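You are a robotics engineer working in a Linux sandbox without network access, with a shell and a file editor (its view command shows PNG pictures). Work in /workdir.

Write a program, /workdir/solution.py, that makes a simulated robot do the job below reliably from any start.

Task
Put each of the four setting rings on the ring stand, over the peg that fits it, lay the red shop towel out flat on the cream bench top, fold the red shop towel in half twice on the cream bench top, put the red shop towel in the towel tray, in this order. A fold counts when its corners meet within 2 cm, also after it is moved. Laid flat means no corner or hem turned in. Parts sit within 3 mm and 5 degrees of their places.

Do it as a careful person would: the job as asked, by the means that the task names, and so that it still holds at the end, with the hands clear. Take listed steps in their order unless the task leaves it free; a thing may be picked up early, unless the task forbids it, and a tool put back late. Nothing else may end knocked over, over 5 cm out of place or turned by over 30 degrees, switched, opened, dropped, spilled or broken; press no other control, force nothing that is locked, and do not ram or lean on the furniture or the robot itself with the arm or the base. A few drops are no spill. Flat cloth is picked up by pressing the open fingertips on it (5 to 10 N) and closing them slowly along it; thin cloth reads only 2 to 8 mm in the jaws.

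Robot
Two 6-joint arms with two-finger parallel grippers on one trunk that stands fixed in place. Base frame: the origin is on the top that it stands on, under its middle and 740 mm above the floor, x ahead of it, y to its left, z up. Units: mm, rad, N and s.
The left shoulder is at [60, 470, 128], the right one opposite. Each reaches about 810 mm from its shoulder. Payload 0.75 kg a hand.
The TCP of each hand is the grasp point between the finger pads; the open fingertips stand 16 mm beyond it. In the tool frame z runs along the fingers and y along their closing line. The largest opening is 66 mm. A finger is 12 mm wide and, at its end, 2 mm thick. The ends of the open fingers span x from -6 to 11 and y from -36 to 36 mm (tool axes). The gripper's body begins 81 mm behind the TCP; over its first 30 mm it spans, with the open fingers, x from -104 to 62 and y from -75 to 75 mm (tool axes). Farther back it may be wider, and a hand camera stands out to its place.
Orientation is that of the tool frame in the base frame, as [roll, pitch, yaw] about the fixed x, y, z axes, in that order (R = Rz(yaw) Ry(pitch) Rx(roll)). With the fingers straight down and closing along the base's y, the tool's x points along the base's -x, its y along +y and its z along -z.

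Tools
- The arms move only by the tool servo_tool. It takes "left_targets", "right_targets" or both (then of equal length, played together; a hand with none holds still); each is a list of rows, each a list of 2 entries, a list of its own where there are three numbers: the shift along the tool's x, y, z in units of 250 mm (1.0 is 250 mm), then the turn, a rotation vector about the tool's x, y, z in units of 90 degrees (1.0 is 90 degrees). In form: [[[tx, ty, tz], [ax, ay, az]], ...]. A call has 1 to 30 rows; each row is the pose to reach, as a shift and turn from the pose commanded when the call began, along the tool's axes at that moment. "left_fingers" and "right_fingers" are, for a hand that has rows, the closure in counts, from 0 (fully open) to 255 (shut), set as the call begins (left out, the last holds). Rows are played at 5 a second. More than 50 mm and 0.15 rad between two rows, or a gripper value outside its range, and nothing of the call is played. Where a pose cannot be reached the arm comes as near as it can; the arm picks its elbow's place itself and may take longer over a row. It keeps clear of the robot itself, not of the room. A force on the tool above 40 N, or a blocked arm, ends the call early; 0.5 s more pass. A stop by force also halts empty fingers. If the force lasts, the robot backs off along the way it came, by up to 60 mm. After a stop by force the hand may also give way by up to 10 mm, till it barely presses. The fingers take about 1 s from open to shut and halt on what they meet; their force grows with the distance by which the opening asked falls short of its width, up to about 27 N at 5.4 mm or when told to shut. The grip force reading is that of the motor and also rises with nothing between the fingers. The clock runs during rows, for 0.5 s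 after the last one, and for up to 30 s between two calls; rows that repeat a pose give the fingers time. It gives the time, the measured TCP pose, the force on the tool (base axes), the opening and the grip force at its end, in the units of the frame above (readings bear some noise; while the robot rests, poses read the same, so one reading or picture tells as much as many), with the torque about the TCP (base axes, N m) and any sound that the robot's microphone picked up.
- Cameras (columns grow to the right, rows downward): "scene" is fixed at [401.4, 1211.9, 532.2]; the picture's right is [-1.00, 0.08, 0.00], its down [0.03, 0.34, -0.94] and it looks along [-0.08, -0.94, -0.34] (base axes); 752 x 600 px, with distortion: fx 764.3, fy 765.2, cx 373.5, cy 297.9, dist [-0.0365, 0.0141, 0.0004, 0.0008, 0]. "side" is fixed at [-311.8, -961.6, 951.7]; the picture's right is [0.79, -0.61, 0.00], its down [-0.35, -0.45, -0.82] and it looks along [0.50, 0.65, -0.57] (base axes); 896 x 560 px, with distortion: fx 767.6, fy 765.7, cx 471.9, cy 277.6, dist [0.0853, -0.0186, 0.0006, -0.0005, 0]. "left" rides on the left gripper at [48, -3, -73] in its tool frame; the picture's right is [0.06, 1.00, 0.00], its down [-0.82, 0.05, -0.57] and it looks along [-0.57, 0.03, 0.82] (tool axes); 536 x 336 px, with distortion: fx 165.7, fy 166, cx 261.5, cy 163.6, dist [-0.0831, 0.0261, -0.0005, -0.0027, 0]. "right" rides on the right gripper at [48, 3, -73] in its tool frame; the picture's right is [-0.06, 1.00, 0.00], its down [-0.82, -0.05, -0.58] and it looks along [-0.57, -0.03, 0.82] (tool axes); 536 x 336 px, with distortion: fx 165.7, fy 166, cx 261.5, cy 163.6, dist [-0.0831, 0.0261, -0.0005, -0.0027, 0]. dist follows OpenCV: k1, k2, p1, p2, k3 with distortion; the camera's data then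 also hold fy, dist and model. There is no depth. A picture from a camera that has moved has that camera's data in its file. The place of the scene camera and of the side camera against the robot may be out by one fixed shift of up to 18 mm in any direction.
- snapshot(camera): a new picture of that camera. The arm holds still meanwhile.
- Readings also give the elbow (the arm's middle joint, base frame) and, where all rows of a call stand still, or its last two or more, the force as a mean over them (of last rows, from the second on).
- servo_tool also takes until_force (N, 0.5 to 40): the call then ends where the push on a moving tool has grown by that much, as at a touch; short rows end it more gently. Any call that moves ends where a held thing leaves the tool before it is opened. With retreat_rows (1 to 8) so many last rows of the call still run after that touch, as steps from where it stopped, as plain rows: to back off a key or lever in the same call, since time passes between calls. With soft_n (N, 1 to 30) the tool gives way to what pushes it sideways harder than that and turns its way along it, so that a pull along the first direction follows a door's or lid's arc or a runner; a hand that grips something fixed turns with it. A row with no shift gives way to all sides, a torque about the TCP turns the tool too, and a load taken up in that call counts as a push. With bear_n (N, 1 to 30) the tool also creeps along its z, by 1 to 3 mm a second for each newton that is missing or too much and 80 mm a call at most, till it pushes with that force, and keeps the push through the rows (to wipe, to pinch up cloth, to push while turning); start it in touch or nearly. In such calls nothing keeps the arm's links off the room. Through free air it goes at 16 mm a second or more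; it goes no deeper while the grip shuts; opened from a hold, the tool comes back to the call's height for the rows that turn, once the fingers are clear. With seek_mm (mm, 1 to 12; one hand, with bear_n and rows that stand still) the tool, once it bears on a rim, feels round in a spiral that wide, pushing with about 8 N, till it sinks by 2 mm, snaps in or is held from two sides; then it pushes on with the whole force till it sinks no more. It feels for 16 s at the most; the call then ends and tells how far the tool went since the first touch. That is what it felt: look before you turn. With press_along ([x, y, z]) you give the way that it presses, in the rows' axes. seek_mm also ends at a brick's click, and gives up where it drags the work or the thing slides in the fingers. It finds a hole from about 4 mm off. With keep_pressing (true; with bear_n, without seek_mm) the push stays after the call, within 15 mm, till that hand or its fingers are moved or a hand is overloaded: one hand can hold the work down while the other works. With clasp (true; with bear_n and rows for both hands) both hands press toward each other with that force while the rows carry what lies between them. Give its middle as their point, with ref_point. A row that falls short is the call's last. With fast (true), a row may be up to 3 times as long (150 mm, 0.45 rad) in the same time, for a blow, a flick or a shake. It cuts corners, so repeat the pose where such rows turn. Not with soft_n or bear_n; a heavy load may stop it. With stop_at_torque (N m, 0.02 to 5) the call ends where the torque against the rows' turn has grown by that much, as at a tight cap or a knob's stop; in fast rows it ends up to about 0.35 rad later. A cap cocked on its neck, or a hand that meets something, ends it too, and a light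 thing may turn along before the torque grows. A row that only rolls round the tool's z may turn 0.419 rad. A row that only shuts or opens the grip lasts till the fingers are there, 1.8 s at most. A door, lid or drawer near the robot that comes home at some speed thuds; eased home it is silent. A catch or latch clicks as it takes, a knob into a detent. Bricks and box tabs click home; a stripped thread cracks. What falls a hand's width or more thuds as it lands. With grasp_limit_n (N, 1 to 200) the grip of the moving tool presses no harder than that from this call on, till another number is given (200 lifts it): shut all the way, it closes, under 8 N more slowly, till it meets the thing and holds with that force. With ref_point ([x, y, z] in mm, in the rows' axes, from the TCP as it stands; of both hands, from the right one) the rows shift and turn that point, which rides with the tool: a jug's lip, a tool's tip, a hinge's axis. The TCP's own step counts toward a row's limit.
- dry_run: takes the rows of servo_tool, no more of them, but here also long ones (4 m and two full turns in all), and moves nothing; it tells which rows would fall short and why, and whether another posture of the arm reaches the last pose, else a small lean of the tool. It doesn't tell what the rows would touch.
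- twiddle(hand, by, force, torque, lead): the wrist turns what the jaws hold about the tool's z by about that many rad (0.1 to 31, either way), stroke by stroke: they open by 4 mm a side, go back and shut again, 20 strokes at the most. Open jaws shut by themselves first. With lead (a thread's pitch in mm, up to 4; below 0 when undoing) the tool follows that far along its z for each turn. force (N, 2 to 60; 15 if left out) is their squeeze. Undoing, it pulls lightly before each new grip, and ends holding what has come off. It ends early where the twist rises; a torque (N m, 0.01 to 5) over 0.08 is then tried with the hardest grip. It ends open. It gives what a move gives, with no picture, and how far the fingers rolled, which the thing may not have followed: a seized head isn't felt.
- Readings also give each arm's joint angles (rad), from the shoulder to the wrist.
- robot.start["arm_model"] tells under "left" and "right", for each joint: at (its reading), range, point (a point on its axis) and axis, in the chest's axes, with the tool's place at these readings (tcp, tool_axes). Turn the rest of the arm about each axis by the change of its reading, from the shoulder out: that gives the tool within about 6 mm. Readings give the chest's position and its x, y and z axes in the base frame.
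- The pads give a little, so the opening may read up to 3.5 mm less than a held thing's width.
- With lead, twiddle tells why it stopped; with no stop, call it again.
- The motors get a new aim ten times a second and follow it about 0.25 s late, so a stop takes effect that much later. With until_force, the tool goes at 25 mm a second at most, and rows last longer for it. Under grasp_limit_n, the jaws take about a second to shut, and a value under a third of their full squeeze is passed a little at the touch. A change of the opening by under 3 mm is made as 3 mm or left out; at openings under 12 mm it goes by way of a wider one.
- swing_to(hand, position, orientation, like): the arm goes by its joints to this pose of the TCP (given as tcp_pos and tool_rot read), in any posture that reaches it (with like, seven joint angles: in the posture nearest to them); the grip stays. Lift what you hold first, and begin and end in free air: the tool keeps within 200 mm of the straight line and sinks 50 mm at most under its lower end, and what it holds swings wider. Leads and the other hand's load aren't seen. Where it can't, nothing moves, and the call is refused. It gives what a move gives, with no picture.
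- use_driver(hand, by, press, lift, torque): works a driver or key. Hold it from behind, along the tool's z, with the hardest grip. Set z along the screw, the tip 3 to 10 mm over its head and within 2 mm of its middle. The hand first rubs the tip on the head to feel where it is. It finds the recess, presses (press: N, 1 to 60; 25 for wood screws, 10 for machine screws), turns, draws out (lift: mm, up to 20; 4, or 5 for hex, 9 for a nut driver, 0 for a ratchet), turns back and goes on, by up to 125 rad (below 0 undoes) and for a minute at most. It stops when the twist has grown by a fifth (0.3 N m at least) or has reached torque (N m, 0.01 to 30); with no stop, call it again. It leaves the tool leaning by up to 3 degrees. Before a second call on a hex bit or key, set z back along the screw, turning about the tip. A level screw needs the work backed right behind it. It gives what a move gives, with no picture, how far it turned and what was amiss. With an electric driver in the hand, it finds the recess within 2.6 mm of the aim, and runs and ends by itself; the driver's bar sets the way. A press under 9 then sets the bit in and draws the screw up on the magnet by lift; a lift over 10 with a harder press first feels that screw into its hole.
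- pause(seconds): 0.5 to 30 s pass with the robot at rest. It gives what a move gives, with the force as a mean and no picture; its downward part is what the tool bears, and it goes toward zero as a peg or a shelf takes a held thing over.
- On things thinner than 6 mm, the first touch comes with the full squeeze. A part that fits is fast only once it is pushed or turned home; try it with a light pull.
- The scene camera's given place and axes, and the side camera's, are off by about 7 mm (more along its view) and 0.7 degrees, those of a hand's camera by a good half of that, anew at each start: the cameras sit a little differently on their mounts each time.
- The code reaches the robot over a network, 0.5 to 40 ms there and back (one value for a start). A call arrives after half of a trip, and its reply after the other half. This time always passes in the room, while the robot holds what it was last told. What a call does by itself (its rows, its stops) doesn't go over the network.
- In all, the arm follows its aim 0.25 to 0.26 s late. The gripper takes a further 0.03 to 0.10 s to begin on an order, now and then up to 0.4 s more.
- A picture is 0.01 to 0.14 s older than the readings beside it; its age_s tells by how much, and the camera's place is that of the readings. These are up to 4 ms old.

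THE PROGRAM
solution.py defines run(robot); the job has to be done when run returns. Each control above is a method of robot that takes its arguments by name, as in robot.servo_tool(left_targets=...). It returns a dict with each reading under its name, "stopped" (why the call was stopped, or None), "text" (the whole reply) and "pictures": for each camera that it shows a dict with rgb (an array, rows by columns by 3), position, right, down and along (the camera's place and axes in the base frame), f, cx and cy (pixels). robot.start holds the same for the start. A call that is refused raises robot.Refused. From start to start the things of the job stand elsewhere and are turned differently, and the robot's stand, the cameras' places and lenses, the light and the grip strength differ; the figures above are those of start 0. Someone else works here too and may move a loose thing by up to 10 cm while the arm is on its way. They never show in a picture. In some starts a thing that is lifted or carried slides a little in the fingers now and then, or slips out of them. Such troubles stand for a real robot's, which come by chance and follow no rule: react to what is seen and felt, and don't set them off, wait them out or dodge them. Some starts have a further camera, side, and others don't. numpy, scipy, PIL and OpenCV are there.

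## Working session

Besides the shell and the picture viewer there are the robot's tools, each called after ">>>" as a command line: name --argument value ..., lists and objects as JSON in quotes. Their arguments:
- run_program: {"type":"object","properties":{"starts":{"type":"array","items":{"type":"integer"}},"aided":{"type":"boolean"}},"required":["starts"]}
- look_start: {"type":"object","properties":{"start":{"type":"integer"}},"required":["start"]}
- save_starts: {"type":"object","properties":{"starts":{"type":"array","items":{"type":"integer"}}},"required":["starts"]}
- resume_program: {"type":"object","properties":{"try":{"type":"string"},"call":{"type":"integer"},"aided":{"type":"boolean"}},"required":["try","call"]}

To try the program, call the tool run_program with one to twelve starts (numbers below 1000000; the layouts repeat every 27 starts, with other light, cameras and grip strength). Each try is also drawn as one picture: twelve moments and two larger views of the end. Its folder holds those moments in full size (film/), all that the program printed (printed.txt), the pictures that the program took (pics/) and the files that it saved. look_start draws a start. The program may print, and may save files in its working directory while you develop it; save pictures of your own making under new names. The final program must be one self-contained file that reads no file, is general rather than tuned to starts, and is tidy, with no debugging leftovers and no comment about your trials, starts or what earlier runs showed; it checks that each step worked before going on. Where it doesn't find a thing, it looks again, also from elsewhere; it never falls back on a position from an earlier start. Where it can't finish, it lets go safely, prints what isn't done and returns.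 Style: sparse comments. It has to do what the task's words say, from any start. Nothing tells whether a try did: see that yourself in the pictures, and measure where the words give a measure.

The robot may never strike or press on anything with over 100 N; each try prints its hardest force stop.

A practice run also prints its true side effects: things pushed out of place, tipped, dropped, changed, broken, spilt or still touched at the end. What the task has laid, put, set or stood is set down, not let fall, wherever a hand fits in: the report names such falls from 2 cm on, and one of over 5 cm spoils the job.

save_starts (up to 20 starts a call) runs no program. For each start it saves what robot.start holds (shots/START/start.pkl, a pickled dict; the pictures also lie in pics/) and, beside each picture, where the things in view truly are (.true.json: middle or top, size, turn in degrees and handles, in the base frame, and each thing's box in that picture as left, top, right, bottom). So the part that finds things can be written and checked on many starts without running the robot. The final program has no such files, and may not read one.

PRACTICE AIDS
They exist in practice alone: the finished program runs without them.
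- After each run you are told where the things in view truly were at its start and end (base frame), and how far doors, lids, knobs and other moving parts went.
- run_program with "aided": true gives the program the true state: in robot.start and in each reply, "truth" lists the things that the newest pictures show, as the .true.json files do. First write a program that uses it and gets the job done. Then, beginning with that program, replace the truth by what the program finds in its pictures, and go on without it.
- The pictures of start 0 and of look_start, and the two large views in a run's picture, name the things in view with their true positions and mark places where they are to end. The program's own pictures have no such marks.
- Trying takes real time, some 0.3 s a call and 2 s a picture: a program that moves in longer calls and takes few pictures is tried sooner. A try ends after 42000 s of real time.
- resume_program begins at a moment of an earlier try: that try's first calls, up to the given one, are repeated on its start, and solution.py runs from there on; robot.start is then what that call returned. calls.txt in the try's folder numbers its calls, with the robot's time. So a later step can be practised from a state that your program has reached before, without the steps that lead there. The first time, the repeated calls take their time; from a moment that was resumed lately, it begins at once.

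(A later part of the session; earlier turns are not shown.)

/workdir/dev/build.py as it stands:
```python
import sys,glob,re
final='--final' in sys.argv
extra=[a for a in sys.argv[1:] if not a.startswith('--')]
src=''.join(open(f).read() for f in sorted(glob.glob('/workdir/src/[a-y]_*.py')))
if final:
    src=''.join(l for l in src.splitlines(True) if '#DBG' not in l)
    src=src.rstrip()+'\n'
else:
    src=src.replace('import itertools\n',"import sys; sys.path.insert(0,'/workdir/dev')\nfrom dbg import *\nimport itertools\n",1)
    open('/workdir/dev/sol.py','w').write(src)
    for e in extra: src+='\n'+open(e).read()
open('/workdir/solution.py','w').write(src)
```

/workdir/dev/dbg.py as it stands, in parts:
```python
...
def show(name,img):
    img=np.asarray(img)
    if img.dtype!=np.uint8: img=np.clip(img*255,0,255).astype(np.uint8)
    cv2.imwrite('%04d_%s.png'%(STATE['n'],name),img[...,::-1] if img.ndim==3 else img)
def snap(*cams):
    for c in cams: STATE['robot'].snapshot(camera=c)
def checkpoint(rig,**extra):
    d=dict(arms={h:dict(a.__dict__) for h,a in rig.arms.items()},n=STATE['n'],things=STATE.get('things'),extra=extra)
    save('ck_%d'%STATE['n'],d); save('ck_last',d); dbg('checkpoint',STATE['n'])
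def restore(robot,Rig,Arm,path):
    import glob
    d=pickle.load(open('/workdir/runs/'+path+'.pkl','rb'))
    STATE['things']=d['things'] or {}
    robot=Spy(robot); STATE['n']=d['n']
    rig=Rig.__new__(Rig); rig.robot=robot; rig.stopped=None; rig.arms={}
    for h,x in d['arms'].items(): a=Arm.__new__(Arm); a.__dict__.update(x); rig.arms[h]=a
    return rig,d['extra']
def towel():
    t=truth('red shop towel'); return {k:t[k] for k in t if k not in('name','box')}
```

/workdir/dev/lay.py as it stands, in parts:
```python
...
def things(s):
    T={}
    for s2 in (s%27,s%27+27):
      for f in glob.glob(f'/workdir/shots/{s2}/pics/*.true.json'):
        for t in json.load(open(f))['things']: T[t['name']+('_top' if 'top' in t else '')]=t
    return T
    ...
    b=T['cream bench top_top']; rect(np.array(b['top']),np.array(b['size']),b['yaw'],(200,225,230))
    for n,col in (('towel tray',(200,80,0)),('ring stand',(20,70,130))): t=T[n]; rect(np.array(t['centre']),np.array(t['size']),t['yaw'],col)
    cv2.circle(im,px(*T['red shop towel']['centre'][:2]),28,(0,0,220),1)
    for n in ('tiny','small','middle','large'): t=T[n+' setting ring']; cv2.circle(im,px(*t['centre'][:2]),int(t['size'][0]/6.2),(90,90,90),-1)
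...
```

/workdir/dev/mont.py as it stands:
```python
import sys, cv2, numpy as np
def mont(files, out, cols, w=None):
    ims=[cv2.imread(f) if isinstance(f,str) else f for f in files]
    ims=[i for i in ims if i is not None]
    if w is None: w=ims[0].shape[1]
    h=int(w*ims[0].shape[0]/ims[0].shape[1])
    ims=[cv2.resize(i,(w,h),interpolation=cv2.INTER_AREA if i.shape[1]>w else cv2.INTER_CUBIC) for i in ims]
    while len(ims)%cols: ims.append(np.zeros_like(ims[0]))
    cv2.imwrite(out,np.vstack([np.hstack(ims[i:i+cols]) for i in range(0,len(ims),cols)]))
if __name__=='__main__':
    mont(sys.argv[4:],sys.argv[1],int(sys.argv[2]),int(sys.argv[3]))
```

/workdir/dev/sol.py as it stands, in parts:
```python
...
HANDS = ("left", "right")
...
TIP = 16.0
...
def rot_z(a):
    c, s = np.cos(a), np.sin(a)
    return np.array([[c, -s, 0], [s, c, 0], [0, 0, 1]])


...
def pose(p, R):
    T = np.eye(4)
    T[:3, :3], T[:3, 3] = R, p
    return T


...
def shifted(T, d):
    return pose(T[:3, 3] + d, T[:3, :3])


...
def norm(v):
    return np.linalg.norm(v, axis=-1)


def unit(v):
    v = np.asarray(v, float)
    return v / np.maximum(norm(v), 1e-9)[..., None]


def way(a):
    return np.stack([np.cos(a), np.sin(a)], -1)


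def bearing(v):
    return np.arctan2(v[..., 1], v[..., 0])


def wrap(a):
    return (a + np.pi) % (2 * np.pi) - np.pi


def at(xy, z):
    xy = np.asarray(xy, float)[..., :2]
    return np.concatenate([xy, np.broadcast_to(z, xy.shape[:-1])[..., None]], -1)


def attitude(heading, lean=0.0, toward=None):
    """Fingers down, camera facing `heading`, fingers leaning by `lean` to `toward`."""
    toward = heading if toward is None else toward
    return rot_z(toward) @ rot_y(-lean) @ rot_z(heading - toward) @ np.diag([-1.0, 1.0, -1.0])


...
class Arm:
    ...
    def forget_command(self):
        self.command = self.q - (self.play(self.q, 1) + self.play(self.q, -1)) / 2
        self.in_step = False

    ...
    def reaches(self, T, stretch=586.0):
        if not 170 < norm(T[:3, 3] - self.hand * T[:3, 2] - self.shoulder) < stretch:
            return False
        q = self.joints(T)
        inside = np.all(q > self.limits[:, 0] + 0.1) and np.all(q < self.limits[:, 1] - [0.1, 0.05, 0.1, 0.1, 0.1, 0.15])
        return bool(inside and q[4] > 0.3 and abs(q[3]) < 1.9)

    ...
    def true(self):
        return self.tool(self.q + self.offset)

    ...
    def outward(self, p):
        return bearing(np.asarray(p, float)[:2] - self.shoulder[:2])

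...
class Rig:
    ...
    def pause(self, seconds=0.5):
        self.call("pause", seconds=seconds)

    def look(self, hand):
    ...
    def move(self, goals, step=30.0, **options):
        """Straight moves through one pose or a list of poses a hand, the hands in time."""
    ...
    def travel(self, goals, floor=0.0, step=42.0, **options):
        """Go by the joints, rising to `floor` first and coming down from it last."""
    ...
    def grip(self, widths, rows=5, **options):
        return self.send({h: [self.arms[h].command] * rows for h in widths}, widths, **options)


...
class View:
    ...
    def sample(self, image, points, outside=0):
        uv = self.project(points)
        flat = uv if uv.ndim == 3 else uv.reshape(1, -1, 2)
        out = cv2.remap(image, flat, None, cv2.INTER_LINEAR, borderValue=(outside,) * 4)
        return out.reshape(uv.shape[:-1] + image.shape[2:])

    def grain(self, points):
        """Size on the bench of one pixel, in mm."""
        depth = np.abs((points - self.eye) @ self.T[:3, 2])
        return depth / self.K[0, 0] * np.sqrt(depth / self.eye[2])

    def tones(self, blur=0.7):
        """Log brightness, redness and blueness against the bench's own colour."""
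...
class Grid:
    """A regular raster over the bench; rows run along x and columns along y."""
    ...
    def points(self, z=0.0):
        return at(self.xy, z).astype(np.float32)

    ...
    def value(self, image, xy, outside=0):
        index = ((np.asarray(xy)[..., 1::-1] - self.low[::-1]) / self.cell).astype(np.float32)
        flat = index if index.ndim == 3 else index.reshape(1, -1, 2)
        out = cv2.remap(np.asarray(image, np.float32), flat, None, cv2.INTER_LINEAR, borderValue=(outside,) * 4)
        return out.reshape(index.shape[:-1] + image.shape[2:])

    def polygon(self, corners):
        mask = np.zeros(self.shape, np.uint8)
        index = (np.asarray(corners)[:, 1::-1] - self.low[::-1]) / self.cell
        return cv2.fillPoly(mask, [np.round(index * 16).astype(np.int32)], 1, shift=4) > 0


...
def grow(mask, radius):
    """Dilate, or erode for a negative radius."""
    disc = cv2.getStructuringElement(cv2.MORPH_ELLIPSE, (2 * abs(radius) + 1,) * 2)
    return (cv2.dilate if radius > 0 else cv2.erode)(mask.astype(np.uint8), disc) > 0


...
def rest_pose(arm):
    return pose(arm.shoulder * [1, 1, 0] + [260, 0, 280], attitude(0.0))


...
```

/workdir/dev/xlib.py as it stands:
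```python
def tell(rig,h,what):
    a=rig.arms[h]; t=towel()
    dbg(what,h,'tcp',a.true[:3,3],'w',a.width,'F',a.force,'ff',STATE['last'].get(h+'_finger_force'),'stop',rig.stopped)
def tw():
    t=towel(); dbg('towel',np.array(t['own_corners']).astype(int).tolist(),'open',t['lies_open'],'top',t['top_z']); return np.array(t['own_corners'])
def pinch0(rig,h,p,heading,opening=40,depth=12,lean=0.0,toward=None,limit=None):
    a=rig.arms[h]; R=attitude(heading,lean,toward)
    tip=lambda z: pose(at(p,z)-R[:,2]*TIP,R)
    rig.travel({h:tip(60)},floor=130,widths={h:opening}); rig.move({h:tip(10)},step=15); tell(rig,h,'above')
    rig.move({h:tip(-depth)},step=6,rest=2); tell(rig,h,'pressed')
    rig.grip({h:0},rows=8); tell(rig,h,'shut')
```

View /tmp/m.png

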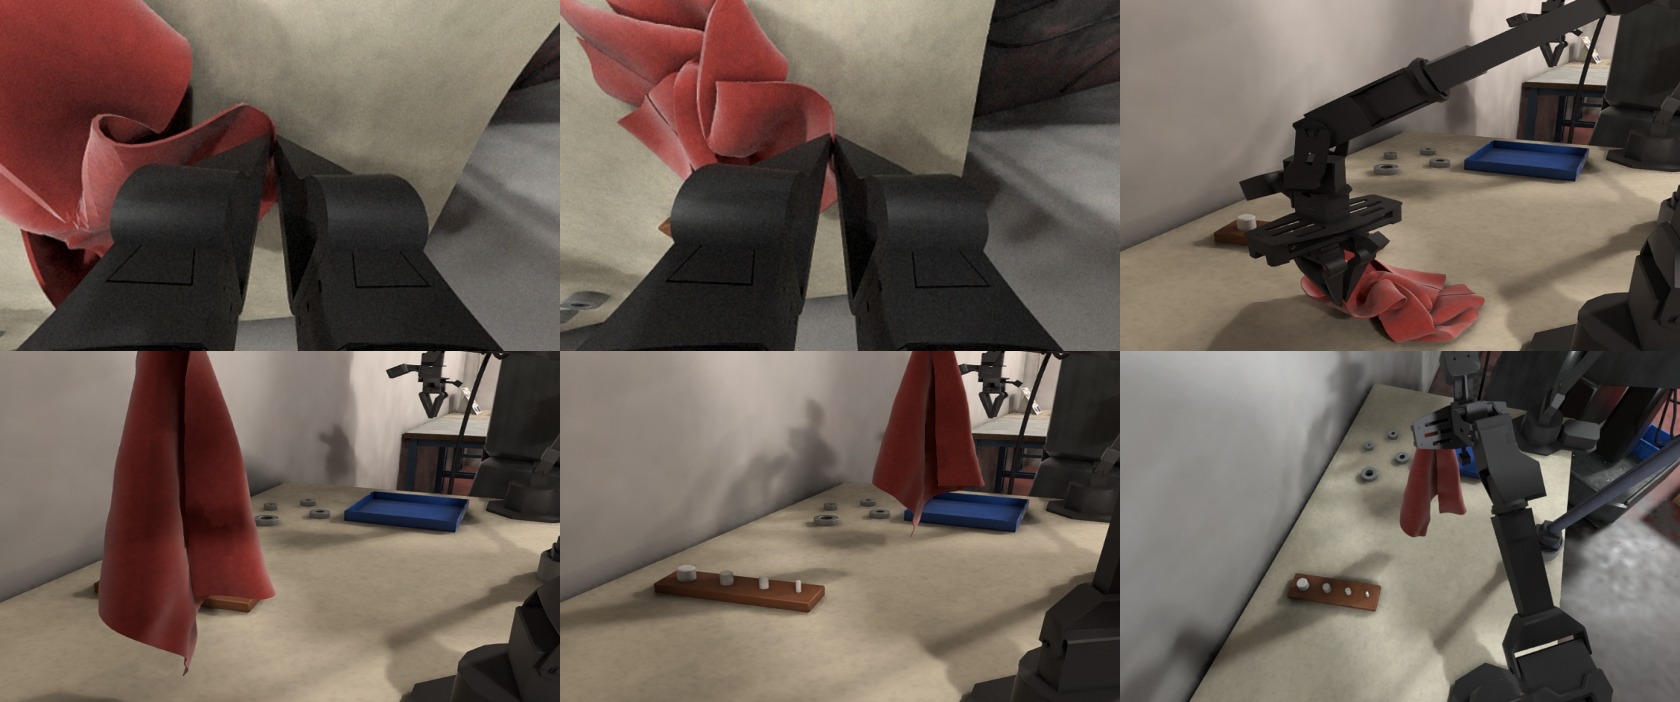

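```bash
cd /workdir/dev; cat lay.py; cat > t5.py <<'E'
from sol import *
from lay import things
from mont import mont
G=Grid((-80,-700),(760,720),5.0)
def rect(c,s,yaw): return np.array(c)[:2]+np.array([[1,1],[-1,1],[-1,-1],[1,-1]])*np.array(s[:2])/2@rot_z(np.radians(yaw))[:2,:2].T
ims=[]
for s in range(27):
    T=things(s); b=[v for k,v in T.items() if 'bench' in k][0]; st=T['ring stand']; tr=T['towel tray']
    free=G.polygon(rect(b['top'],b['size'],b['yaw']))&~G.polygon(rect(st['centre'],st['size'],st['yaw']))&~G.polygon(rect(tr['centre'],tr['size'],tr['yaw']))
    for c,r in (((60,470),135),((60,-470),135),((0,0),55)): free&=norm(G.xy-c)>r
    D=cv2.distanceTransform(free.astype(np.uint8),cv2.DIST_L2,5)*5
    best=(-99,)
    u=np.linspace(-150,150,9); sq=np.array([(a,b) for a in u for b in u])
    C=np.stack(np.meshgrid(np.arange(150,600,10.),np.arange(-300,400,10.)),-1).reshape(-1,2)
    for a in np.radians(np.arange(-45,45.1,7.5)):
        R=rot_z(a)[:2,:2]; cl=G.value(D,C[:,None]+sq@R.T).min(1)
        K=C[:,None]+np.array([[135,135],[-135,135],[135,-135],[-135,-135]])@R.T
        sp=np.maximum(norm(K[:,:2]-[60,470]).max(1),norm(K[:,2:]-[60,-470]).max(1))
        sc=np.minimum(cl,60)-np.maximum(sp-570,0)*0.5-abs(a)*5
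        i=np.argmax(sc); best=max(best,(sc[i],cl[i],sp[i],np.degrees(a),*C[i]))
    print(s,np.round(best[1:]))
    im=np.dstack([free*200]*3).astype(np.uint8); im[G.polygon(rect(best[4:6],(300,300),best[3]))]=(60,60,220)
    im[G.polygon(np.array(T['red shop towel']['corners']))]=(160,160,255)
    im=np.ascontiguousarray(im[::-1,::-1]); cv2.putText(im,str(s),(5,20),0,.7,(0,255,0),2); ims.append(im)
mont(ims,'/tmp/m.png',6)
E
python3 t5.py
```

```text
from vis import *
import json,glob
from mont import mont
def things(s):
    T={}
    for s2 in (s%27,s%27+27):
      for f in glob.glob(f'/workdir/shots/{s2}/pics/*.true.json'):
        for t in json.load(open(f))['things']: T[t['name']+('_top' if 'top' in t else '')]=t
    return T
if __name__=='__main__':
  ims=[]
  for s in range(27):
    T=things(s); im=np.full((300,460,3),255,np.uint8); px=lambda x,y:(int(230-y/3.1),int(255-x/3.1))
    def rect(c,sz,yaw,col,th=-1):
        a=np.radians(yaw);R=np.array([[np.cos(a),-np.sin(a)],[np.sin(a),np.cos(a)]])
        P=np.array([px(*(c[:2]+R@(np.array(k)*sz[:2]/2))) for k in ((1,1),(1,-1),(-1,-1),(-1,1))]); cv2.fillPoly(im,[P],col) if th<0 else cv2.polylines(im,[P],True,col)
    b=T['cream bench top_top']; rect(np.array(b['top']),np.array(b['size']),b['yaw'],(200,225,230))
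    for n,col in (('towel tray',(200,80,0)),('ring stand',(20,70,130))): t=T[n]; rect(np.array(t['centre']),np.array(t['size']),t['yaw'],col)
    cv2.circle(im,px(*T['red shop towel']['centre'][:2]),28,(0,0,220),1)
    for n in ('tiny','small','middle','large'): t=T[n+' setting ring']; cv2.circle(im,px(*t['centre'][:2]),int(t['size'][0]/6.2),(90,90,90),-1)
    for y in (470,-470):
        cv2.circle(im,px(60,y),int(135/3.1),(0,0,0),-1)
        for r in (579,712): cv2.circle(im,px(60,y),int(r/3.1),(0,150,0),1)
    cv2.circle(im,px(0,0),18,(0,0,0),-1); rect(np.array([-10,230]),np.array([0,300]),0,(255,0,255),1)
    cv2.putText(im,str(s),(5,20),0,0.7,(0,0,0),2); ims.append(im)
  mont(ims,'/tmp/m.png',5,400)
0 [ 60. 488.   0. 270.  10.]
1 [ 60. 488.   0. 270.  10.]
2 [   0.  562.    0.  150. -180.]
3 [ 62. 520.   7. 270.  20.]
4 [ 59. 520.   7. 270.  20.]
5 [ 17. 531.   0. 310. -30.]
6 [ 40. 496.   0. 250.  40.]
7 [ 60. 488.   0. 270.  10.]
8 [ 10. 447.   0. 210.  10.]
9 [ 60. 547.   0. 270. -90.]
10 [ 60. 488.   0. 270.  10.]
11 [ 41. 565.  15. 230.  80.]
12 [   0.  562.    0.  150. -180.]
13 [ 60. 488.   0. 270.  10.]
14 [ 60. 488.   0. 270.  10.]
15 [   0.  562.    0.  150. -180.]
16 [ 60. 488.   0. 270.  10.]
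17 [ 44. 571.  15. 240.  80.]
18 [ 60. 488.   0. 270.  10.]
19 [ 30. 475.   0. 240. -20.]
20 [ 39. 563.  22. 250.  30.]
21 [ 60. 488.   0. 270.  10.]
22 [ 60. 488.   0. 270.  10.]
23 [ 14. 570.  22. 210.  70.]
24 [ 42. 481.   0. 270.   0.]
25 [ 66. 558.   7. 260.  80.]
26 [ 60. 488.   0. 270.  10.]
```

View /tmp/m.png

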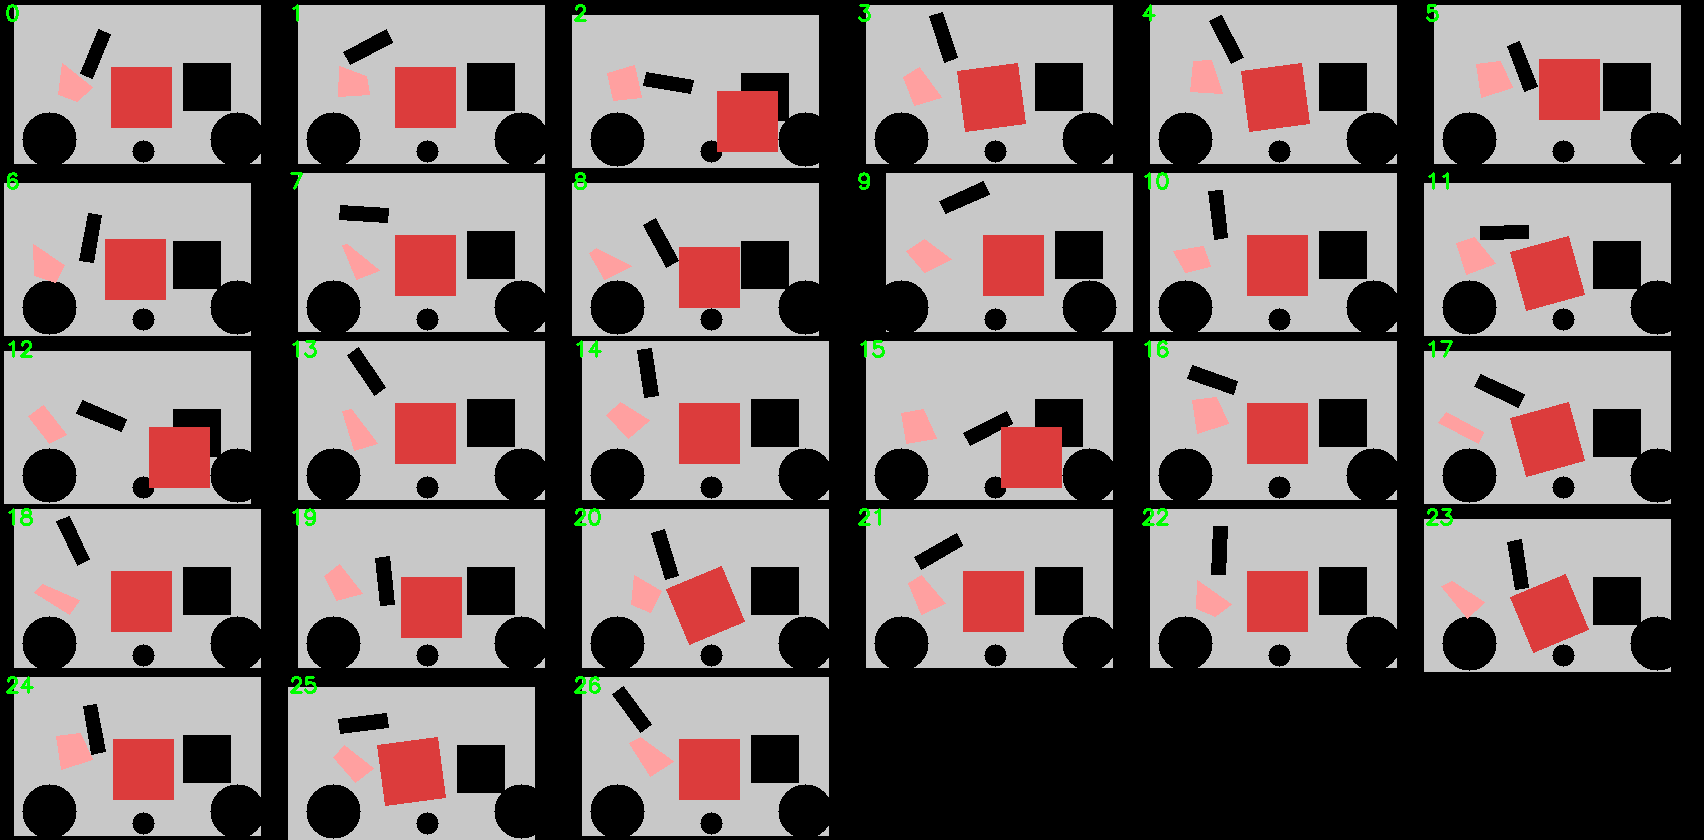

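```bash
cd /workdir/dev; cat >> xlib.py <<'E'
def pinch(rig,h,p,heading,opening=40,force=7,lean=0.0,toward=None,text=False,**kw):
    a=rig.arms[h]; R=attitude(heading,lean,toward)
    tip=lambda z: pose(at(p,z)-R[:,2]*TIP,R)
    rig.travel({h:tip(60)},floor=130,widths={h:opening}); rig.move({h:tip(8)},step=15)
    rig.grip({h:opening},rows=6,bear_n=force); tell(rig,h,'pressed')
    if text: dbg(STATE['last']['text'])
    rig.grip({h:0},rows=7,bear_n=force,**kw); tell(rig,h,'shut')
    if text: dbg(STATE['last']['text'])
    a.forget_command()
def near_heading(a,p,hd): return a.outward(p)+wrap(2*(hd-a.outward(p)))/2
def topview(rig,h,c,name,z=300):
    a=rig.arms[h]; o=a.outward(c); V=[]
    for d in (-100,60):
        rig.travel({h:pose(at(np.array(c[:2])+d*way(o),z),attitude(o,0.15))},widths={h:66}); V.append(rig.look(h))
    G=Grid(np.array(c[:2])-260,np.array(c[:2])+260,1.2); acc=0; wt=1e-9
    for v in V:
        t=v.tones(); ok=grow((t[...,0]>-1.0)|(t[...,1]>0.4),-3).astype(np.float32)
        w=v.sample(ok,G.points(2))/v.grain(G.points())**6
        acc=acc+v.sample(v.rgb,G.points(2))*w[...,None]; wt=wt+w
    im=np.ascontiguousarray((acc/wt[...,None]).astype(np.uint8))
    for k,q in enumerate(tw()): cv2.putText(im,str(k),tuple(((q[1::-1]-G.low[::-1])/G.cell).astype(int).tolist()),0,.4,(0,255,0),1)
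    show(name,im[::-1,::-1])
E
cat > x_c3.py <<'E'
def run(robot):
    rig,_=restore(robot,Rig,Arm,'008_start10/ck_83'); L=rig.arms['left']; Rr=rig.arms['right']
    t0=time.time(); o=L.outward([300,0])
    rig.move({'left':[pose([230,-130,400],attitude(o,0.8)),pose([250,-70,300],attitude(o,0.6)),pose([290,50,170],attitude(o,0.3)),pose([340,190,50],attitude(o,0.0)),pose([350,220,25],attitude(o,0.0))]})
    rig.grip({'left':40}); rig.move({'left':shifted(L.true,[0,0,100])})
    topview(rig,'left',[290,20],'laid'); snap('scene','side'); dbg('real',time.time()-t0); checkpoint(rig)
    C=tw(); c=C[1]; d=unit(np.array(towel()['centre'][:2])-c[:2]); p=c[:2]+d*18
    rig.travel({'left':rest_pose(L)})
    pinch(rig,'right',p,near_heading(Rr,p,bearing(d)+np.pi/2),text=True); rig.look('right')
    rig.move({'right':shifted(Rr.true,[0,0,50])}); rig.look('right'); tell(rig,'right','lift'); tw(); checkpoint(rig)
E
cat xlib.py x_c3.py > /tmp/x.py; python3 build.py /tmp/x.py
```

```text
(no output)
```

>>> resume_program --try "008_start10" --call 83 --aided true

```text
start 10: the program ran to its end; ended at 141 s after 17 calls; force stops 1, the hardest at 42 N; side effects: shop towel is still touched; picture: runs/009_start10/film.png
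truly, at the start (base frame, mm): ring stand middle [523.0, 306.0, 21.0], turned 7.0 degrees; tiny setting ring middle [628.0, -235.0, 8.0], turned -108.0 degrees; small setting ring middle [564.0, -315.0, 8.0], turned 28.0 degrees; middle setting ring middle [498.0, -215.0, 8.0], turned 88.0 degrees; large setting ring middle [581.0, -113.0, 8.0], turned 62.0 degrees; red shop towel middle [303.0, 429.0, 20.0], its own corners [[286.0, 424.0, 1.0], [237.0, 378.0, 16.0], [253.0, 390.0, 19.0], [338.0, 532.0, 1.0]], 22% lying open; cream bench top top [335.0, 30.0, 0.0], turned -90.0 degrees; towel tray top [320.0, -320.0, 4.0], turned -90.0 degrees; towel tray middle [320.0, -320.0, 15.0], turned -90.0 degrees
truly, at the end (base frame, mm): ring stand middle [523.0, 306.0, 21.0], turned 7.0 degrees; tiny setting ring middle [628.0, -235.0, 8.0], turned -108.0 degrees; small setting ring middle [564.0, -315.0, 8.0], turned 28.0 degrees; middle setting ring middle [498.0, -215.0, 8.0], turned 88.0 degrees; large setting ring middle [581.0, -113.0, 8.0], turned 62.0 degrees; red shop towel middle [288.0, 54.0, 13.0], its own corners [[209.0, -8.0, 1.0], [284.0, -73.0, 29.0], [328.0, -15.0, 1.0], [358.0, 231.0, 1.0]], 45% lying open; cream bench top top [335.0, 30.0, 0.0], turned -90.0 degrees; towel tray top [320.0, -320.0, 4.0], turned -90.0 degrees; towel tray middle [320.0, -320.0, 15.0], turned -90.0 degrees
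```

```bash
cd /workdir/runs/009_start10; cat log.txt | cut -c1-420 | grep -v '^left_\|^chest'; rm -f /tmp/m.png; python3 ../../dev/mont.py /tmp/m.png 5 400 *_laid.png $(ls pics/*.png | grep -v '/000_' | tail -4)
```

```text
[90 122s] towel [[209, -8, 1], [295, -79, 9], [327, -15, 1], [358, 231, 1]] open 0.47 top 35.00
[92 122s] real 25.64
[92 122s] checkpoint 92
[92 122s] towel [[209, -8, 1], [295, -79, 9], [327, -15, 1], [358, 231, 1]] open 0.47 top 35.00
[96 133s] pressed right tcp [291.21 -57.42  16.93] w 40.30 F [0.12 0.85 9.54] ff 0.50 stop None
[96 133s] time: 133.2
right_tcp_pos: [292.3, -57.3, 17.2]
right_tool_rot: [-3.141, 0.014, -3.101]
right_contact_force: [0.5, 0.8, 14.5]
right_mean force: [0.12, 0.85, 9.54]
right_ft_torque: [-0.3, 0.04, -0.03]
right_gripper_width: 40.3
right_finger_force: 0.5
right_joint angles: [1.063, 0.541, 0.0, 1.506, -0.012, 1.087, 1.028]
right_elbow: [160.0, -290.0, 355.0]
right joints allow a turn about the tool's z of: [1.92, -4.014]
stops so far: 1, the hardest at 42 N
[97 140s] shut right tcp [291.79 -58.32  16.93] w 2.60 F [-0.72 -1.02  8.51] ff 5.70 stop None
[97 140s] time: 139.9
right_tcp_pos: [292.9, -58.2, 17.2]
right_tool_rot: [-3.138, 0.014, -3.102]
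right_contact_force: [-0.4, -1.3, 8.0]
right_mean force: [-0.72, -1.02, 8.51]
right_ft_torque: [0.03, 0.07, -0.03]
right_gripper_width: 2.6
right_finger_force: 5.7
right_joint angles: [1.061, 0.541, 0.0, 1.506, -0.014, 1.089, 1.028]
right_elbow: [159.8, -291.0, 355.0]
right joints allow a turn about the tool's z of: [1.92, -4.014]
stops so far: 1, the hardest at 42 N
[100 141s] lift right tcp [289.73 -62.21  53.04] w 2.30 F [ 0.  -0.4 -2.7] ff None stop None
[100 141s] towel [[209, -8, 1], [284, -73, 29], [328, -15, 1], [358, 231, 1]] open 0.45 top 49.00
[100 141s] checkpoint 100
```

View /tmp/m.png

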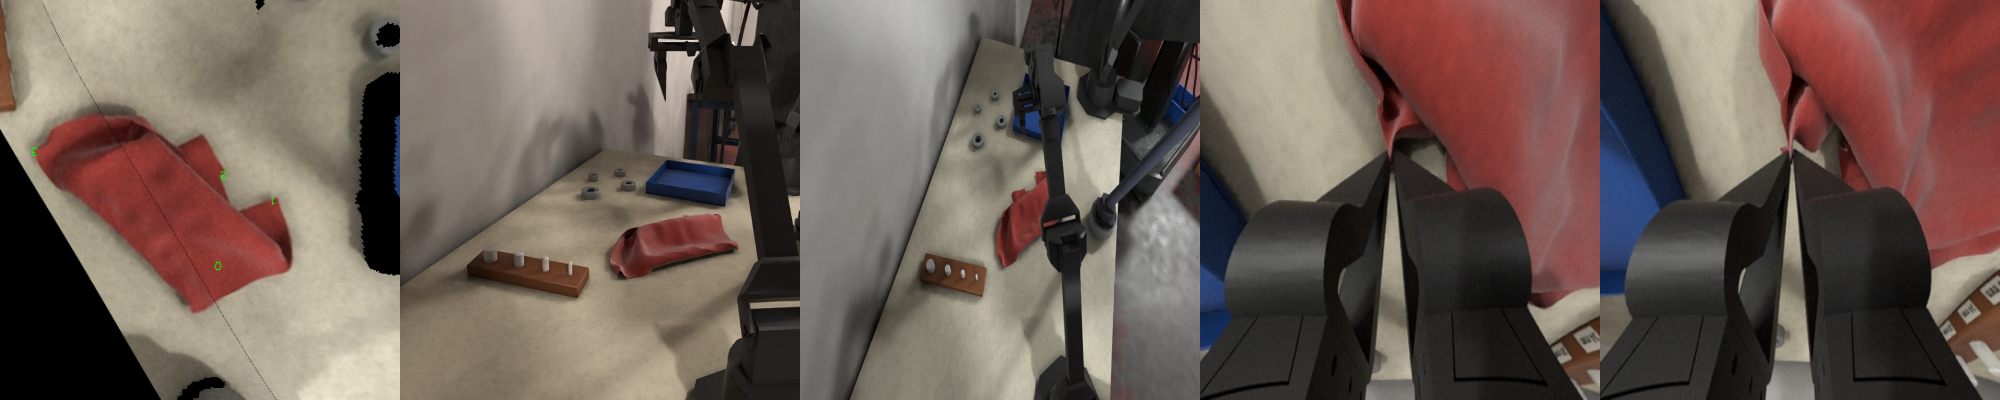

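```bash
cd /workdir/dev; cat > x_c4.py <<'E'
def run(robot):
    rig,_=restore(robot,Rig,Arm,'009_start10/ck_100'); L=rig.arms['left']; Rr=rig.arms['right']
    t0=time.time(); o=Rr.outward([300,0])
    hd=bearing(-Rr.true[:2,0]); dbg(hd,o)
    rig.move({'right':[pose([280,0,250],attitude(hd,0.3,o)),pose([270,130,400],attitude(hd,0.8,o))]}); rig.pause(); snap('scene'); tw()
    rig.move({'right':[pose([260,100,330],attitude(hd,0.6,o)),pose([260,0,200],attitude(hd,0.3,o)),pose([290,-100,90],attitude(hd,0,o)),pose([380,-170,40],attitude(hd,0,o))]})
    rig.grip({'right':40}); rig.move({'right':shifted(Rr.true,[0,0,100])})
    topview(rig,'right',[290,0],'laid'); snap('scene'); dbg('real',time.time()-t0); checkpoint(rig)
E
cat xlib.py x_c4.py > /tmp/x.py; python3 build.py /tmp/x.py
```

```text
(no output)
```

>>> resume_program --try "009_start10" --call 100 --aided true

```text
start 10: the program ran to its end; ended at 161 s after 13 calls; force stops 0; side effects: none; picture: runs/010_start10/film.png
truly, at the start (base frame, mm): ring stand middle [523.0, 306.0, 21.0], turned 7.0 degrees; tiny setting ring middle [628.0, -235.0, 8.0], turned -108.0 degrees; small setting ring middle [564.0, -315.0, 8.0], turned 28.0 degrees; middle setting ring middle [498.0, -215.0, 8.0], turned 88.0 degrees; large setting ring middle [581.0, -113.0, 8.0], turned 62.0 degrees; red shop towel middle [303.0, 429.0, 20.0], its own corners [[286.0, 424.0, 1.0], [237.0, 378.0, 16.0], [253.0, 390.0, 19.0], [338.0, 532.0, 1.0]], 22% lying open; cream bench top top [335.0, 30.0, 0.0], turned -90.0 degrees; towel tray top [320.0, -320.0, 4.0], turned -90.0 degrees; towel tray middle [320.0, -320.0, 15.0], turned -90.0 degrees
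truly, at the end (base frame, mm): ring stand middle [523.0, 306.0, 21.0], turned 7.0 degrees; tiny setting ring middle [628.0, -235.0, 8.0], turned -108.0 degrees; small setting ring middle [564.0, -315.0, 8.0], turned 28.0 degrees; middle setting ring middle [498.0, -215.0, 8.0], turned 88.0 degrees; large setting ring middle [581.0, -113.0, 8.0], turned 62.0 degrees; red shop towel middle [288.0, -27.0, 16.0], its own corners [[274.0, -72.0, 1.0], [375.0, -187.0, 1.0], [336.0, 32.0, 1.0], [326.0, 139.0, 1.0]], 33% lying open; cream bench top top [335.0, 30.0, 0.0], turned -90.0 degrees; towel tray top [319.0, -323.0, 4.0], turned -90.0 degrees; towel tray middle [319.0, -323.0, 15.0], turned -90.0 degrees
```

```bash
cd /workdir/runs/010_start10; cat log.txt | cut -c1-420 | grep -v '^left_\|^chest'; rm -f /tmp/m.png; python3 ../../dev/mont.py /tmp/m.png 3 500 *_laid.png $(ls pics/*scene.png | grep -v '/000_' | tail -4)
```

```text
[100 141s] 0.06 1.10
[103 146s] towel [[265, 45, 66], [270, 114, 332], [298, 154, 79], [340, 187, 1]] open 0.15 top 351.00
[112 161s] towel [[274, -72, 1], [375, -187, 1], [336, 32, 1], [326, 139, 1]] open 0.33 top 49.00
[113 161s] real 29.64
[113 161s] checkpoint 113
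```

View /tmp/m.png

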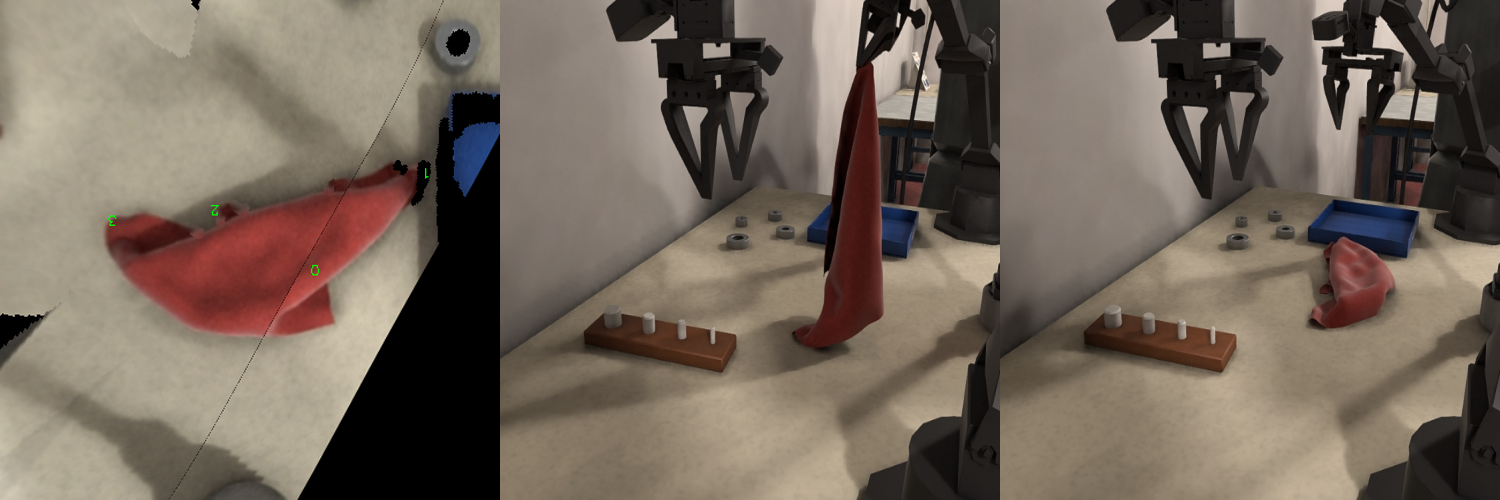

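```bash
cd /workdir/dev; cat >> xlib.py <<'E'
def lean_for(a,p,heading,least=0.0):
    for l in np.arange(least,1.3,0.05):
        R=attitude(heading,l,a.outward(p)); T=pose(np.array(p,float)-R[:,2]*TIP,R)
        if a.reaches(T,575): return T
    dbg('NO REACH',a.name,p,heading); return T
def pinch2(rig,P,heading,opening=40,force=7):
    A=rig.arms; T={h:lean_for(A[h],at(P[h],0),heading[h]) for h in P}
    rig.travel({h:shifted(T[h],[0,0,60]) for h in P},floor=110,widths={h:opening for h in P}); rig.move({h:shifted(T[h],[0,0,8]) for h in P},step=15)
    rig.grip({h:opening for h in P},rows=6,bear_n=force)
    for h in P: tell(rig,h,'pressed')
    rig.grip({h:0 for h in P},rows=7,bear_n=force)
    for h in P: tell(rig,h,'shut'); A[h].forget_command()
def two(rig,way_,head,**kw):
    G={h:[] for h in HANDS}
    for x,y,z,d in way_:
        for h,s in zip(HANDS,(1,-1)): G[h].append(lean_for(rig.arms[h],[x,y+s*d/2,z],head[h]))
    return rig.move(G,**kw)
E
cat > x_c5.py <<'E'
def run(robot):
    rig,_=restore(robot,Rig,Arm,'010_start10/ck_113'); L=rig.arms['left']; Rr=rig.arms['right']
    t0=time.time(); C=tw(); a,b=C[3,:2],C[1,:2]; u=unit(a-b)
    P={'left':a-u*18+[-8,0],'right':b+u*22+[-8,0]}
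    hd={'left':bearing(-u),'right':bearing(u)}
    pinch2(rig,P,hd)
    head={'left':-np.pi/2,'right':np.pi/2}
    two(rig,[(330,0,100,310),(250,0,290,330)],head); snap('scene'); tw()
    for d in (350,370,385,400):
        two(rig,[(250,0,290,d)],head,step=8,rest=3)
        for h in HANDS: tell(rig,h,'stretch %d'%d)
        if abs(L.force[1])>12: break
    snap('scene','side'); tw(); checkpoint(rig); d-=8
    two(rig,[(120,0,260,d),(140,0,190,d),(260,0,70,d),(400,0,30,d),(430,0,10,d)],head); snap('scene')
    rig.grip({h:30 for h in HANDS}); rig.move({h:shifted(rig.arms[h].true,[0,0,100]) for h in HANDS})
    rig.travel({'left':rest_pose(L)})
    topview(rig,'right',[300,0],'laid'); snap('scene'); dbg('real',time.time()-t0); checkpoint(rig)
E
cat xlib.py x_c5.py > /tmp/x.py; python3 build.py /tmp/x.py
cat > see.sh <<'E'
#!/bin/bash
# see.sh run cols width [cams]
cd /workdir/runs/$1; cut -c1-220 log.txt | grep -v '^left_\|^chest' | tail -${N:-40}; rm -f /tmp/m.png
python3 /workdir/dev/mont.py /tmp/m.png $2 $3 $(ls [0-9]*.png 2>/dev/null) $(ls pics/*.png | grep -v '/000_' | grep -E "${4:-scene|side}")
E
chmod +x see.sh
```

```text
(no output)
```

>>> resume_program --try "010_start10" --call 113 --aided true

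```text
start 10: the program ran to its end; ended at 200 s after 26 calls; force stops 0; side effects: none; picture: runs/011_start10/film.png
truly, at the start (base frame, mm): ring stand middle [523.0, 306.0, 21.0], turned 7.0 degrees; tiny setting ring middle [628.0, -235.0, 8.0], turned -108.0 degrees; small setting ring middle [564.0, -315.0, 8.0], turned 28.0 degrees; middle setting ring middle [498.0, -215.0, 8.0], turned 88.0 degrees; large setting ring middle [581.0, -113.0, 8.0], turned 62.0 degrees; red shop towel middle [303.0, 429.0, 20.0], its own corners [[286.0, 424.0, 1.0], [237.0, 378.0, 16.0], [253.0, 390.0, 19.0], [338.0, 532.0, 1.0]], 22% lying open; cream bench top top [335.0, 30.0, 0.0], turned -90.0 degrees; towel tray top [320.0, -320.0, 4.0], turned -90.0 degrees; towel tray middle [320.0, -320.0, 15.0], turned -90.0 degrees
truly, at the end (base frame, mm): ring stand middle [523.0, 306.0, 21.0], turned 7.0 degrees; tiny setting ring middle [628.0, -235.0, 8.0], turned -108.0 degrees; small setting ring middle [564.0, -315.0, 8.0], turned 28.0 degrees; middle setting ring middle [498.0, -215.0, 8.0], turned 88.0 degrees; large setting ring middle [581.0, -113.0, 8.0], turned 62.0 degrees; red shop towel middle [391.0, 88.0, 10.0], its own corners [[254.0, 30.0, 4.0], [535.0, -10.0, 1.0], [453.0, 83.0, 1.0], [434.0, 212.0, 1.0]], 40% lying open; cream bench top top [335.0, 30.0, 0.0], turned -90.0 degrees; towel tray top [319.0, -331.0, 4.0], turned -92.0 degrees; towel tray middle [319.0, -331.0, 15.0], turned -92.0 degrees
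```

```bash
/workdir/dev/see.sh 011_start10 3 450
```

```text
[113 161s] towel [[274, -72, 1], [375, -187, 1], [336, 32, 1], [326, 139, 1]] open 0.33 top 49.00
[116 167s] pressed left tcp [322.93 118.37  17.53] w 39.90 F [ 0.28 -0.34  7.85] ff 0.50 stop None
[116 167s] pressed right tcp [ 364.51 -163.28   17.45] w 40.30 F [-0.06  0.21  7.9 ] ff 0.80 stop None
[117 170s] shut left tcp [320.61 118.66  17.55] w 2.30 F [ 0.48 -1.49  9.91] ff 33.20 stop None
[117 170s] shut right tcp [ 364.12 -163.17   17.37] w 2.60 F [-0.45  1.13  7.74] ff 33.20 stop None
[119 173s] towel [[260, 13, 76], [263, -177, 272], [318, -16, 72], [258, 178, 283]] open 0.22 top 298.00
[120 174s] stretch 350 left tcp [252.53 171.83 298.32] w 2.30 F [ 2.76 -5.61  3.49] ff 33.50 stop None
[120 174s] stretch 350 right tcp [ 252.31 -175.31  294.  ] w 2.60 F [2.03 4.18 1.79] ff 33.60 stop None
[121 176s] stretch 370 left tcp [252.51 182.72 298.8 ] w 2.00 F [ 2.98 -5.78  3.55] ff 33.10 stop None
[121 176s] stretch 370 right tcp [ 252.06 -182.84  293.12] w 2.60 F [2.24 5.04 2.58] ff 33.30 stop None
[122 178s] stretch 385 left tcp [252.22 190.04 298.28] w 2.00 F [ 3.28 -7.38  3.19] ff 33.20 stop None
[122 178s] stretch 385 right tcp [ 252.63 -190.88  293.2 ] w 2.60 F [2.58 6.26 2.26] ff 33.30 stop None
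[123 179s] stretch 400 left tcp [252.37 194.98 297.67] w 2.00 F [ 3.31 -8.67  2.97] ff 33.00 stop None
[123 179s] stretch 400 right tcp [ 251.9  -196.25  293.38] w 2.60 F [2.5  7.34 2.11] ff 32.80 stop None
[125 179s] towel [[215, 14, 128], [261, -209, 273], [317, -13, 98], [255, 209, 282]] open 0.30 top 298.00
[125 179s] checkpoint 125
[138 199s] towel [[254, 30, 4], [535, -10, 1], [453, 83, 1], [434, 212, 1]] open 0.40 top 40.00
[139 199s] real 76.35
[139 199s] checkpoint 139
```

View /tmp/m.png

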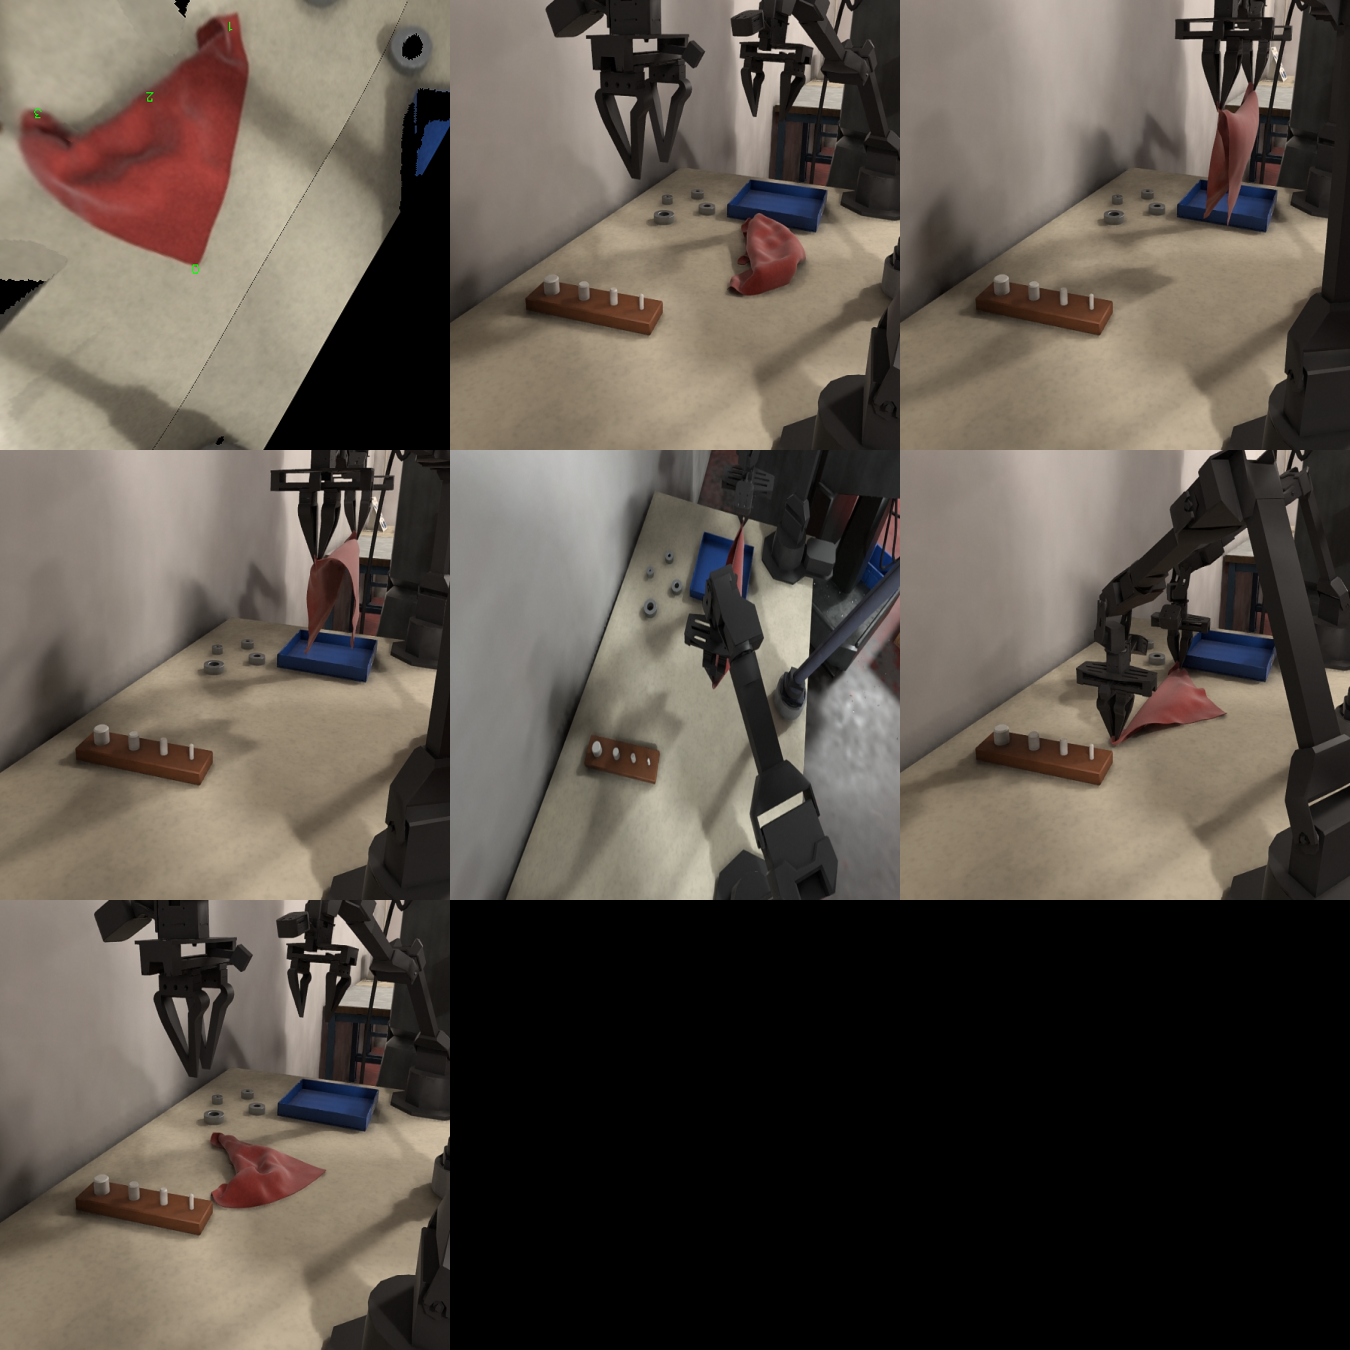

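```bash
cd /workdir/dev; cat > x_c6.py <<'E'
def run(robot):
    rig,_=restore(robot,Rig,Arm,'011_start10/ck_139'); L=rig.arms['left']; Rr=rig.arms['right']
    t0=time.time(); C=tw(); a,b=C[3,:2],C[0,:2]; u=unit(a-b); n=np.array([u[1],-u[0]])
    P={'left':a-u*14+n*5,'right':b+u*14+n*10}
    hd={'left':bearing(-u),'right':bearing(u)}
    pinch2(rig,P,hd); rig.look('right')
    head={'left':-np.pi/2,'right':np.pi/2}
    two(rig,[(330,60,100,240),(250,10,330,250)],head); snap('scene'); tw()
    for d in (262,272,282,292):
        two(rig,[(250,10,330,d)],head,step=8,rest=3)
        for h in HANDS: tell(rig,h,'stretch %d'%d)
        if abs(L.force[1])+abs(Rr.force[1])>20: break
    snap('scene'); rig.look('right'); tw(); checkpoint(rig); d=270
    two(rig,[(420,10,330,d),(400,10,270,d),(300,10,130,d),(180,10,40,d),(130,10,12,d)],head); snap('scene'); rig.look('right'); tw();  checkpoint(rig)
    rig.grip({h:40 for h in HANDS}); rig.look('right'); rig.move({h:shifted(rig.arms[h].true,[0,0,100]) for h in HANDS}); rig.look('right')
    rig.travel({'left':rest_pose(L)})
    topview(rig,'right',[280,0],'laid'); snap('scene'); dbg('real',time.time()-t0); checkpoint(rig)
E
cat xlib.py x_c6.py > /tmp/x.py; python3 build.py /tmp/x.py
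```

```text
(no output)
```

>>> resume_program --try "011_start10" --call 139 --aided true

```text
start 10: the program ran to its end; ended at 249 s after 30 calls; force stops 0; side effects: none; picture: runs/012_start10/film.png
truly, at the start (base frame, mm): ring stand middle [523.0, 306.0, 21.0], turned 7.0 degrees; tiny setting ring middle [628.0, -235.0, 8.0], turned -108.0 degrees; small setting ring middle [564.0, -315.0, 8.0], turned 28.0 degrees; middle setting ring middle [498.0, -215.0, 8.0], turned 88.0 degrees; large setting ring middle [581.0, -113.0, 8.0], turned 62.0 degrees; red shop towel middle [303.0, 429.0, 20.0], its own corners [[286.0, 424.0, 1.0], [237.0, 378.0, 16.0], [253.0, 390.0, 19.0], [338.0, 532.0, 1.0]], 22% lying open; cream bench top top [335.0, 30.0, 0.0], turned -90.0 degrees; towel tray top [320.0, -320.0, 4.0], turned -90.0 degrees; towel tray middle [320.0, -320.0, 15.0], turned -90.0 degrees
truly, at the end (base frame, mm): ring stand middle [523.0, 306.0, 21.0], turned 7.0 degrees; tiny setting ring middle [628.0, -235.0, 8.0], turned -108.0 degrees; small setting ring middle [564.0, -315.0, 8.0], turned 28.0 degrees; middle setting ring middle [498.0, -215.0, 8.0], turned 88.0 degrees; large setting ring middle [581.0, -113.0, 8.0], turned 62.0 degrees; red shop towel middle [255.0, 23.0, 2.0], its own corners [[115.0, -133.0, 1.0], [402.0, -128.0, 1.0], [405.0, 181.0, 3.0], [98.0, 168.0, 1.0]], 92% lying open; cream bench top top [335.0, 30.0, 0.0], turned -90.0 degrees; towel tray top [319.0, -331.0, 4.0], turned -92.0 degrees; towel tray middle [319.0, -331.0, 15.0], turned -92.0 degrees
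```

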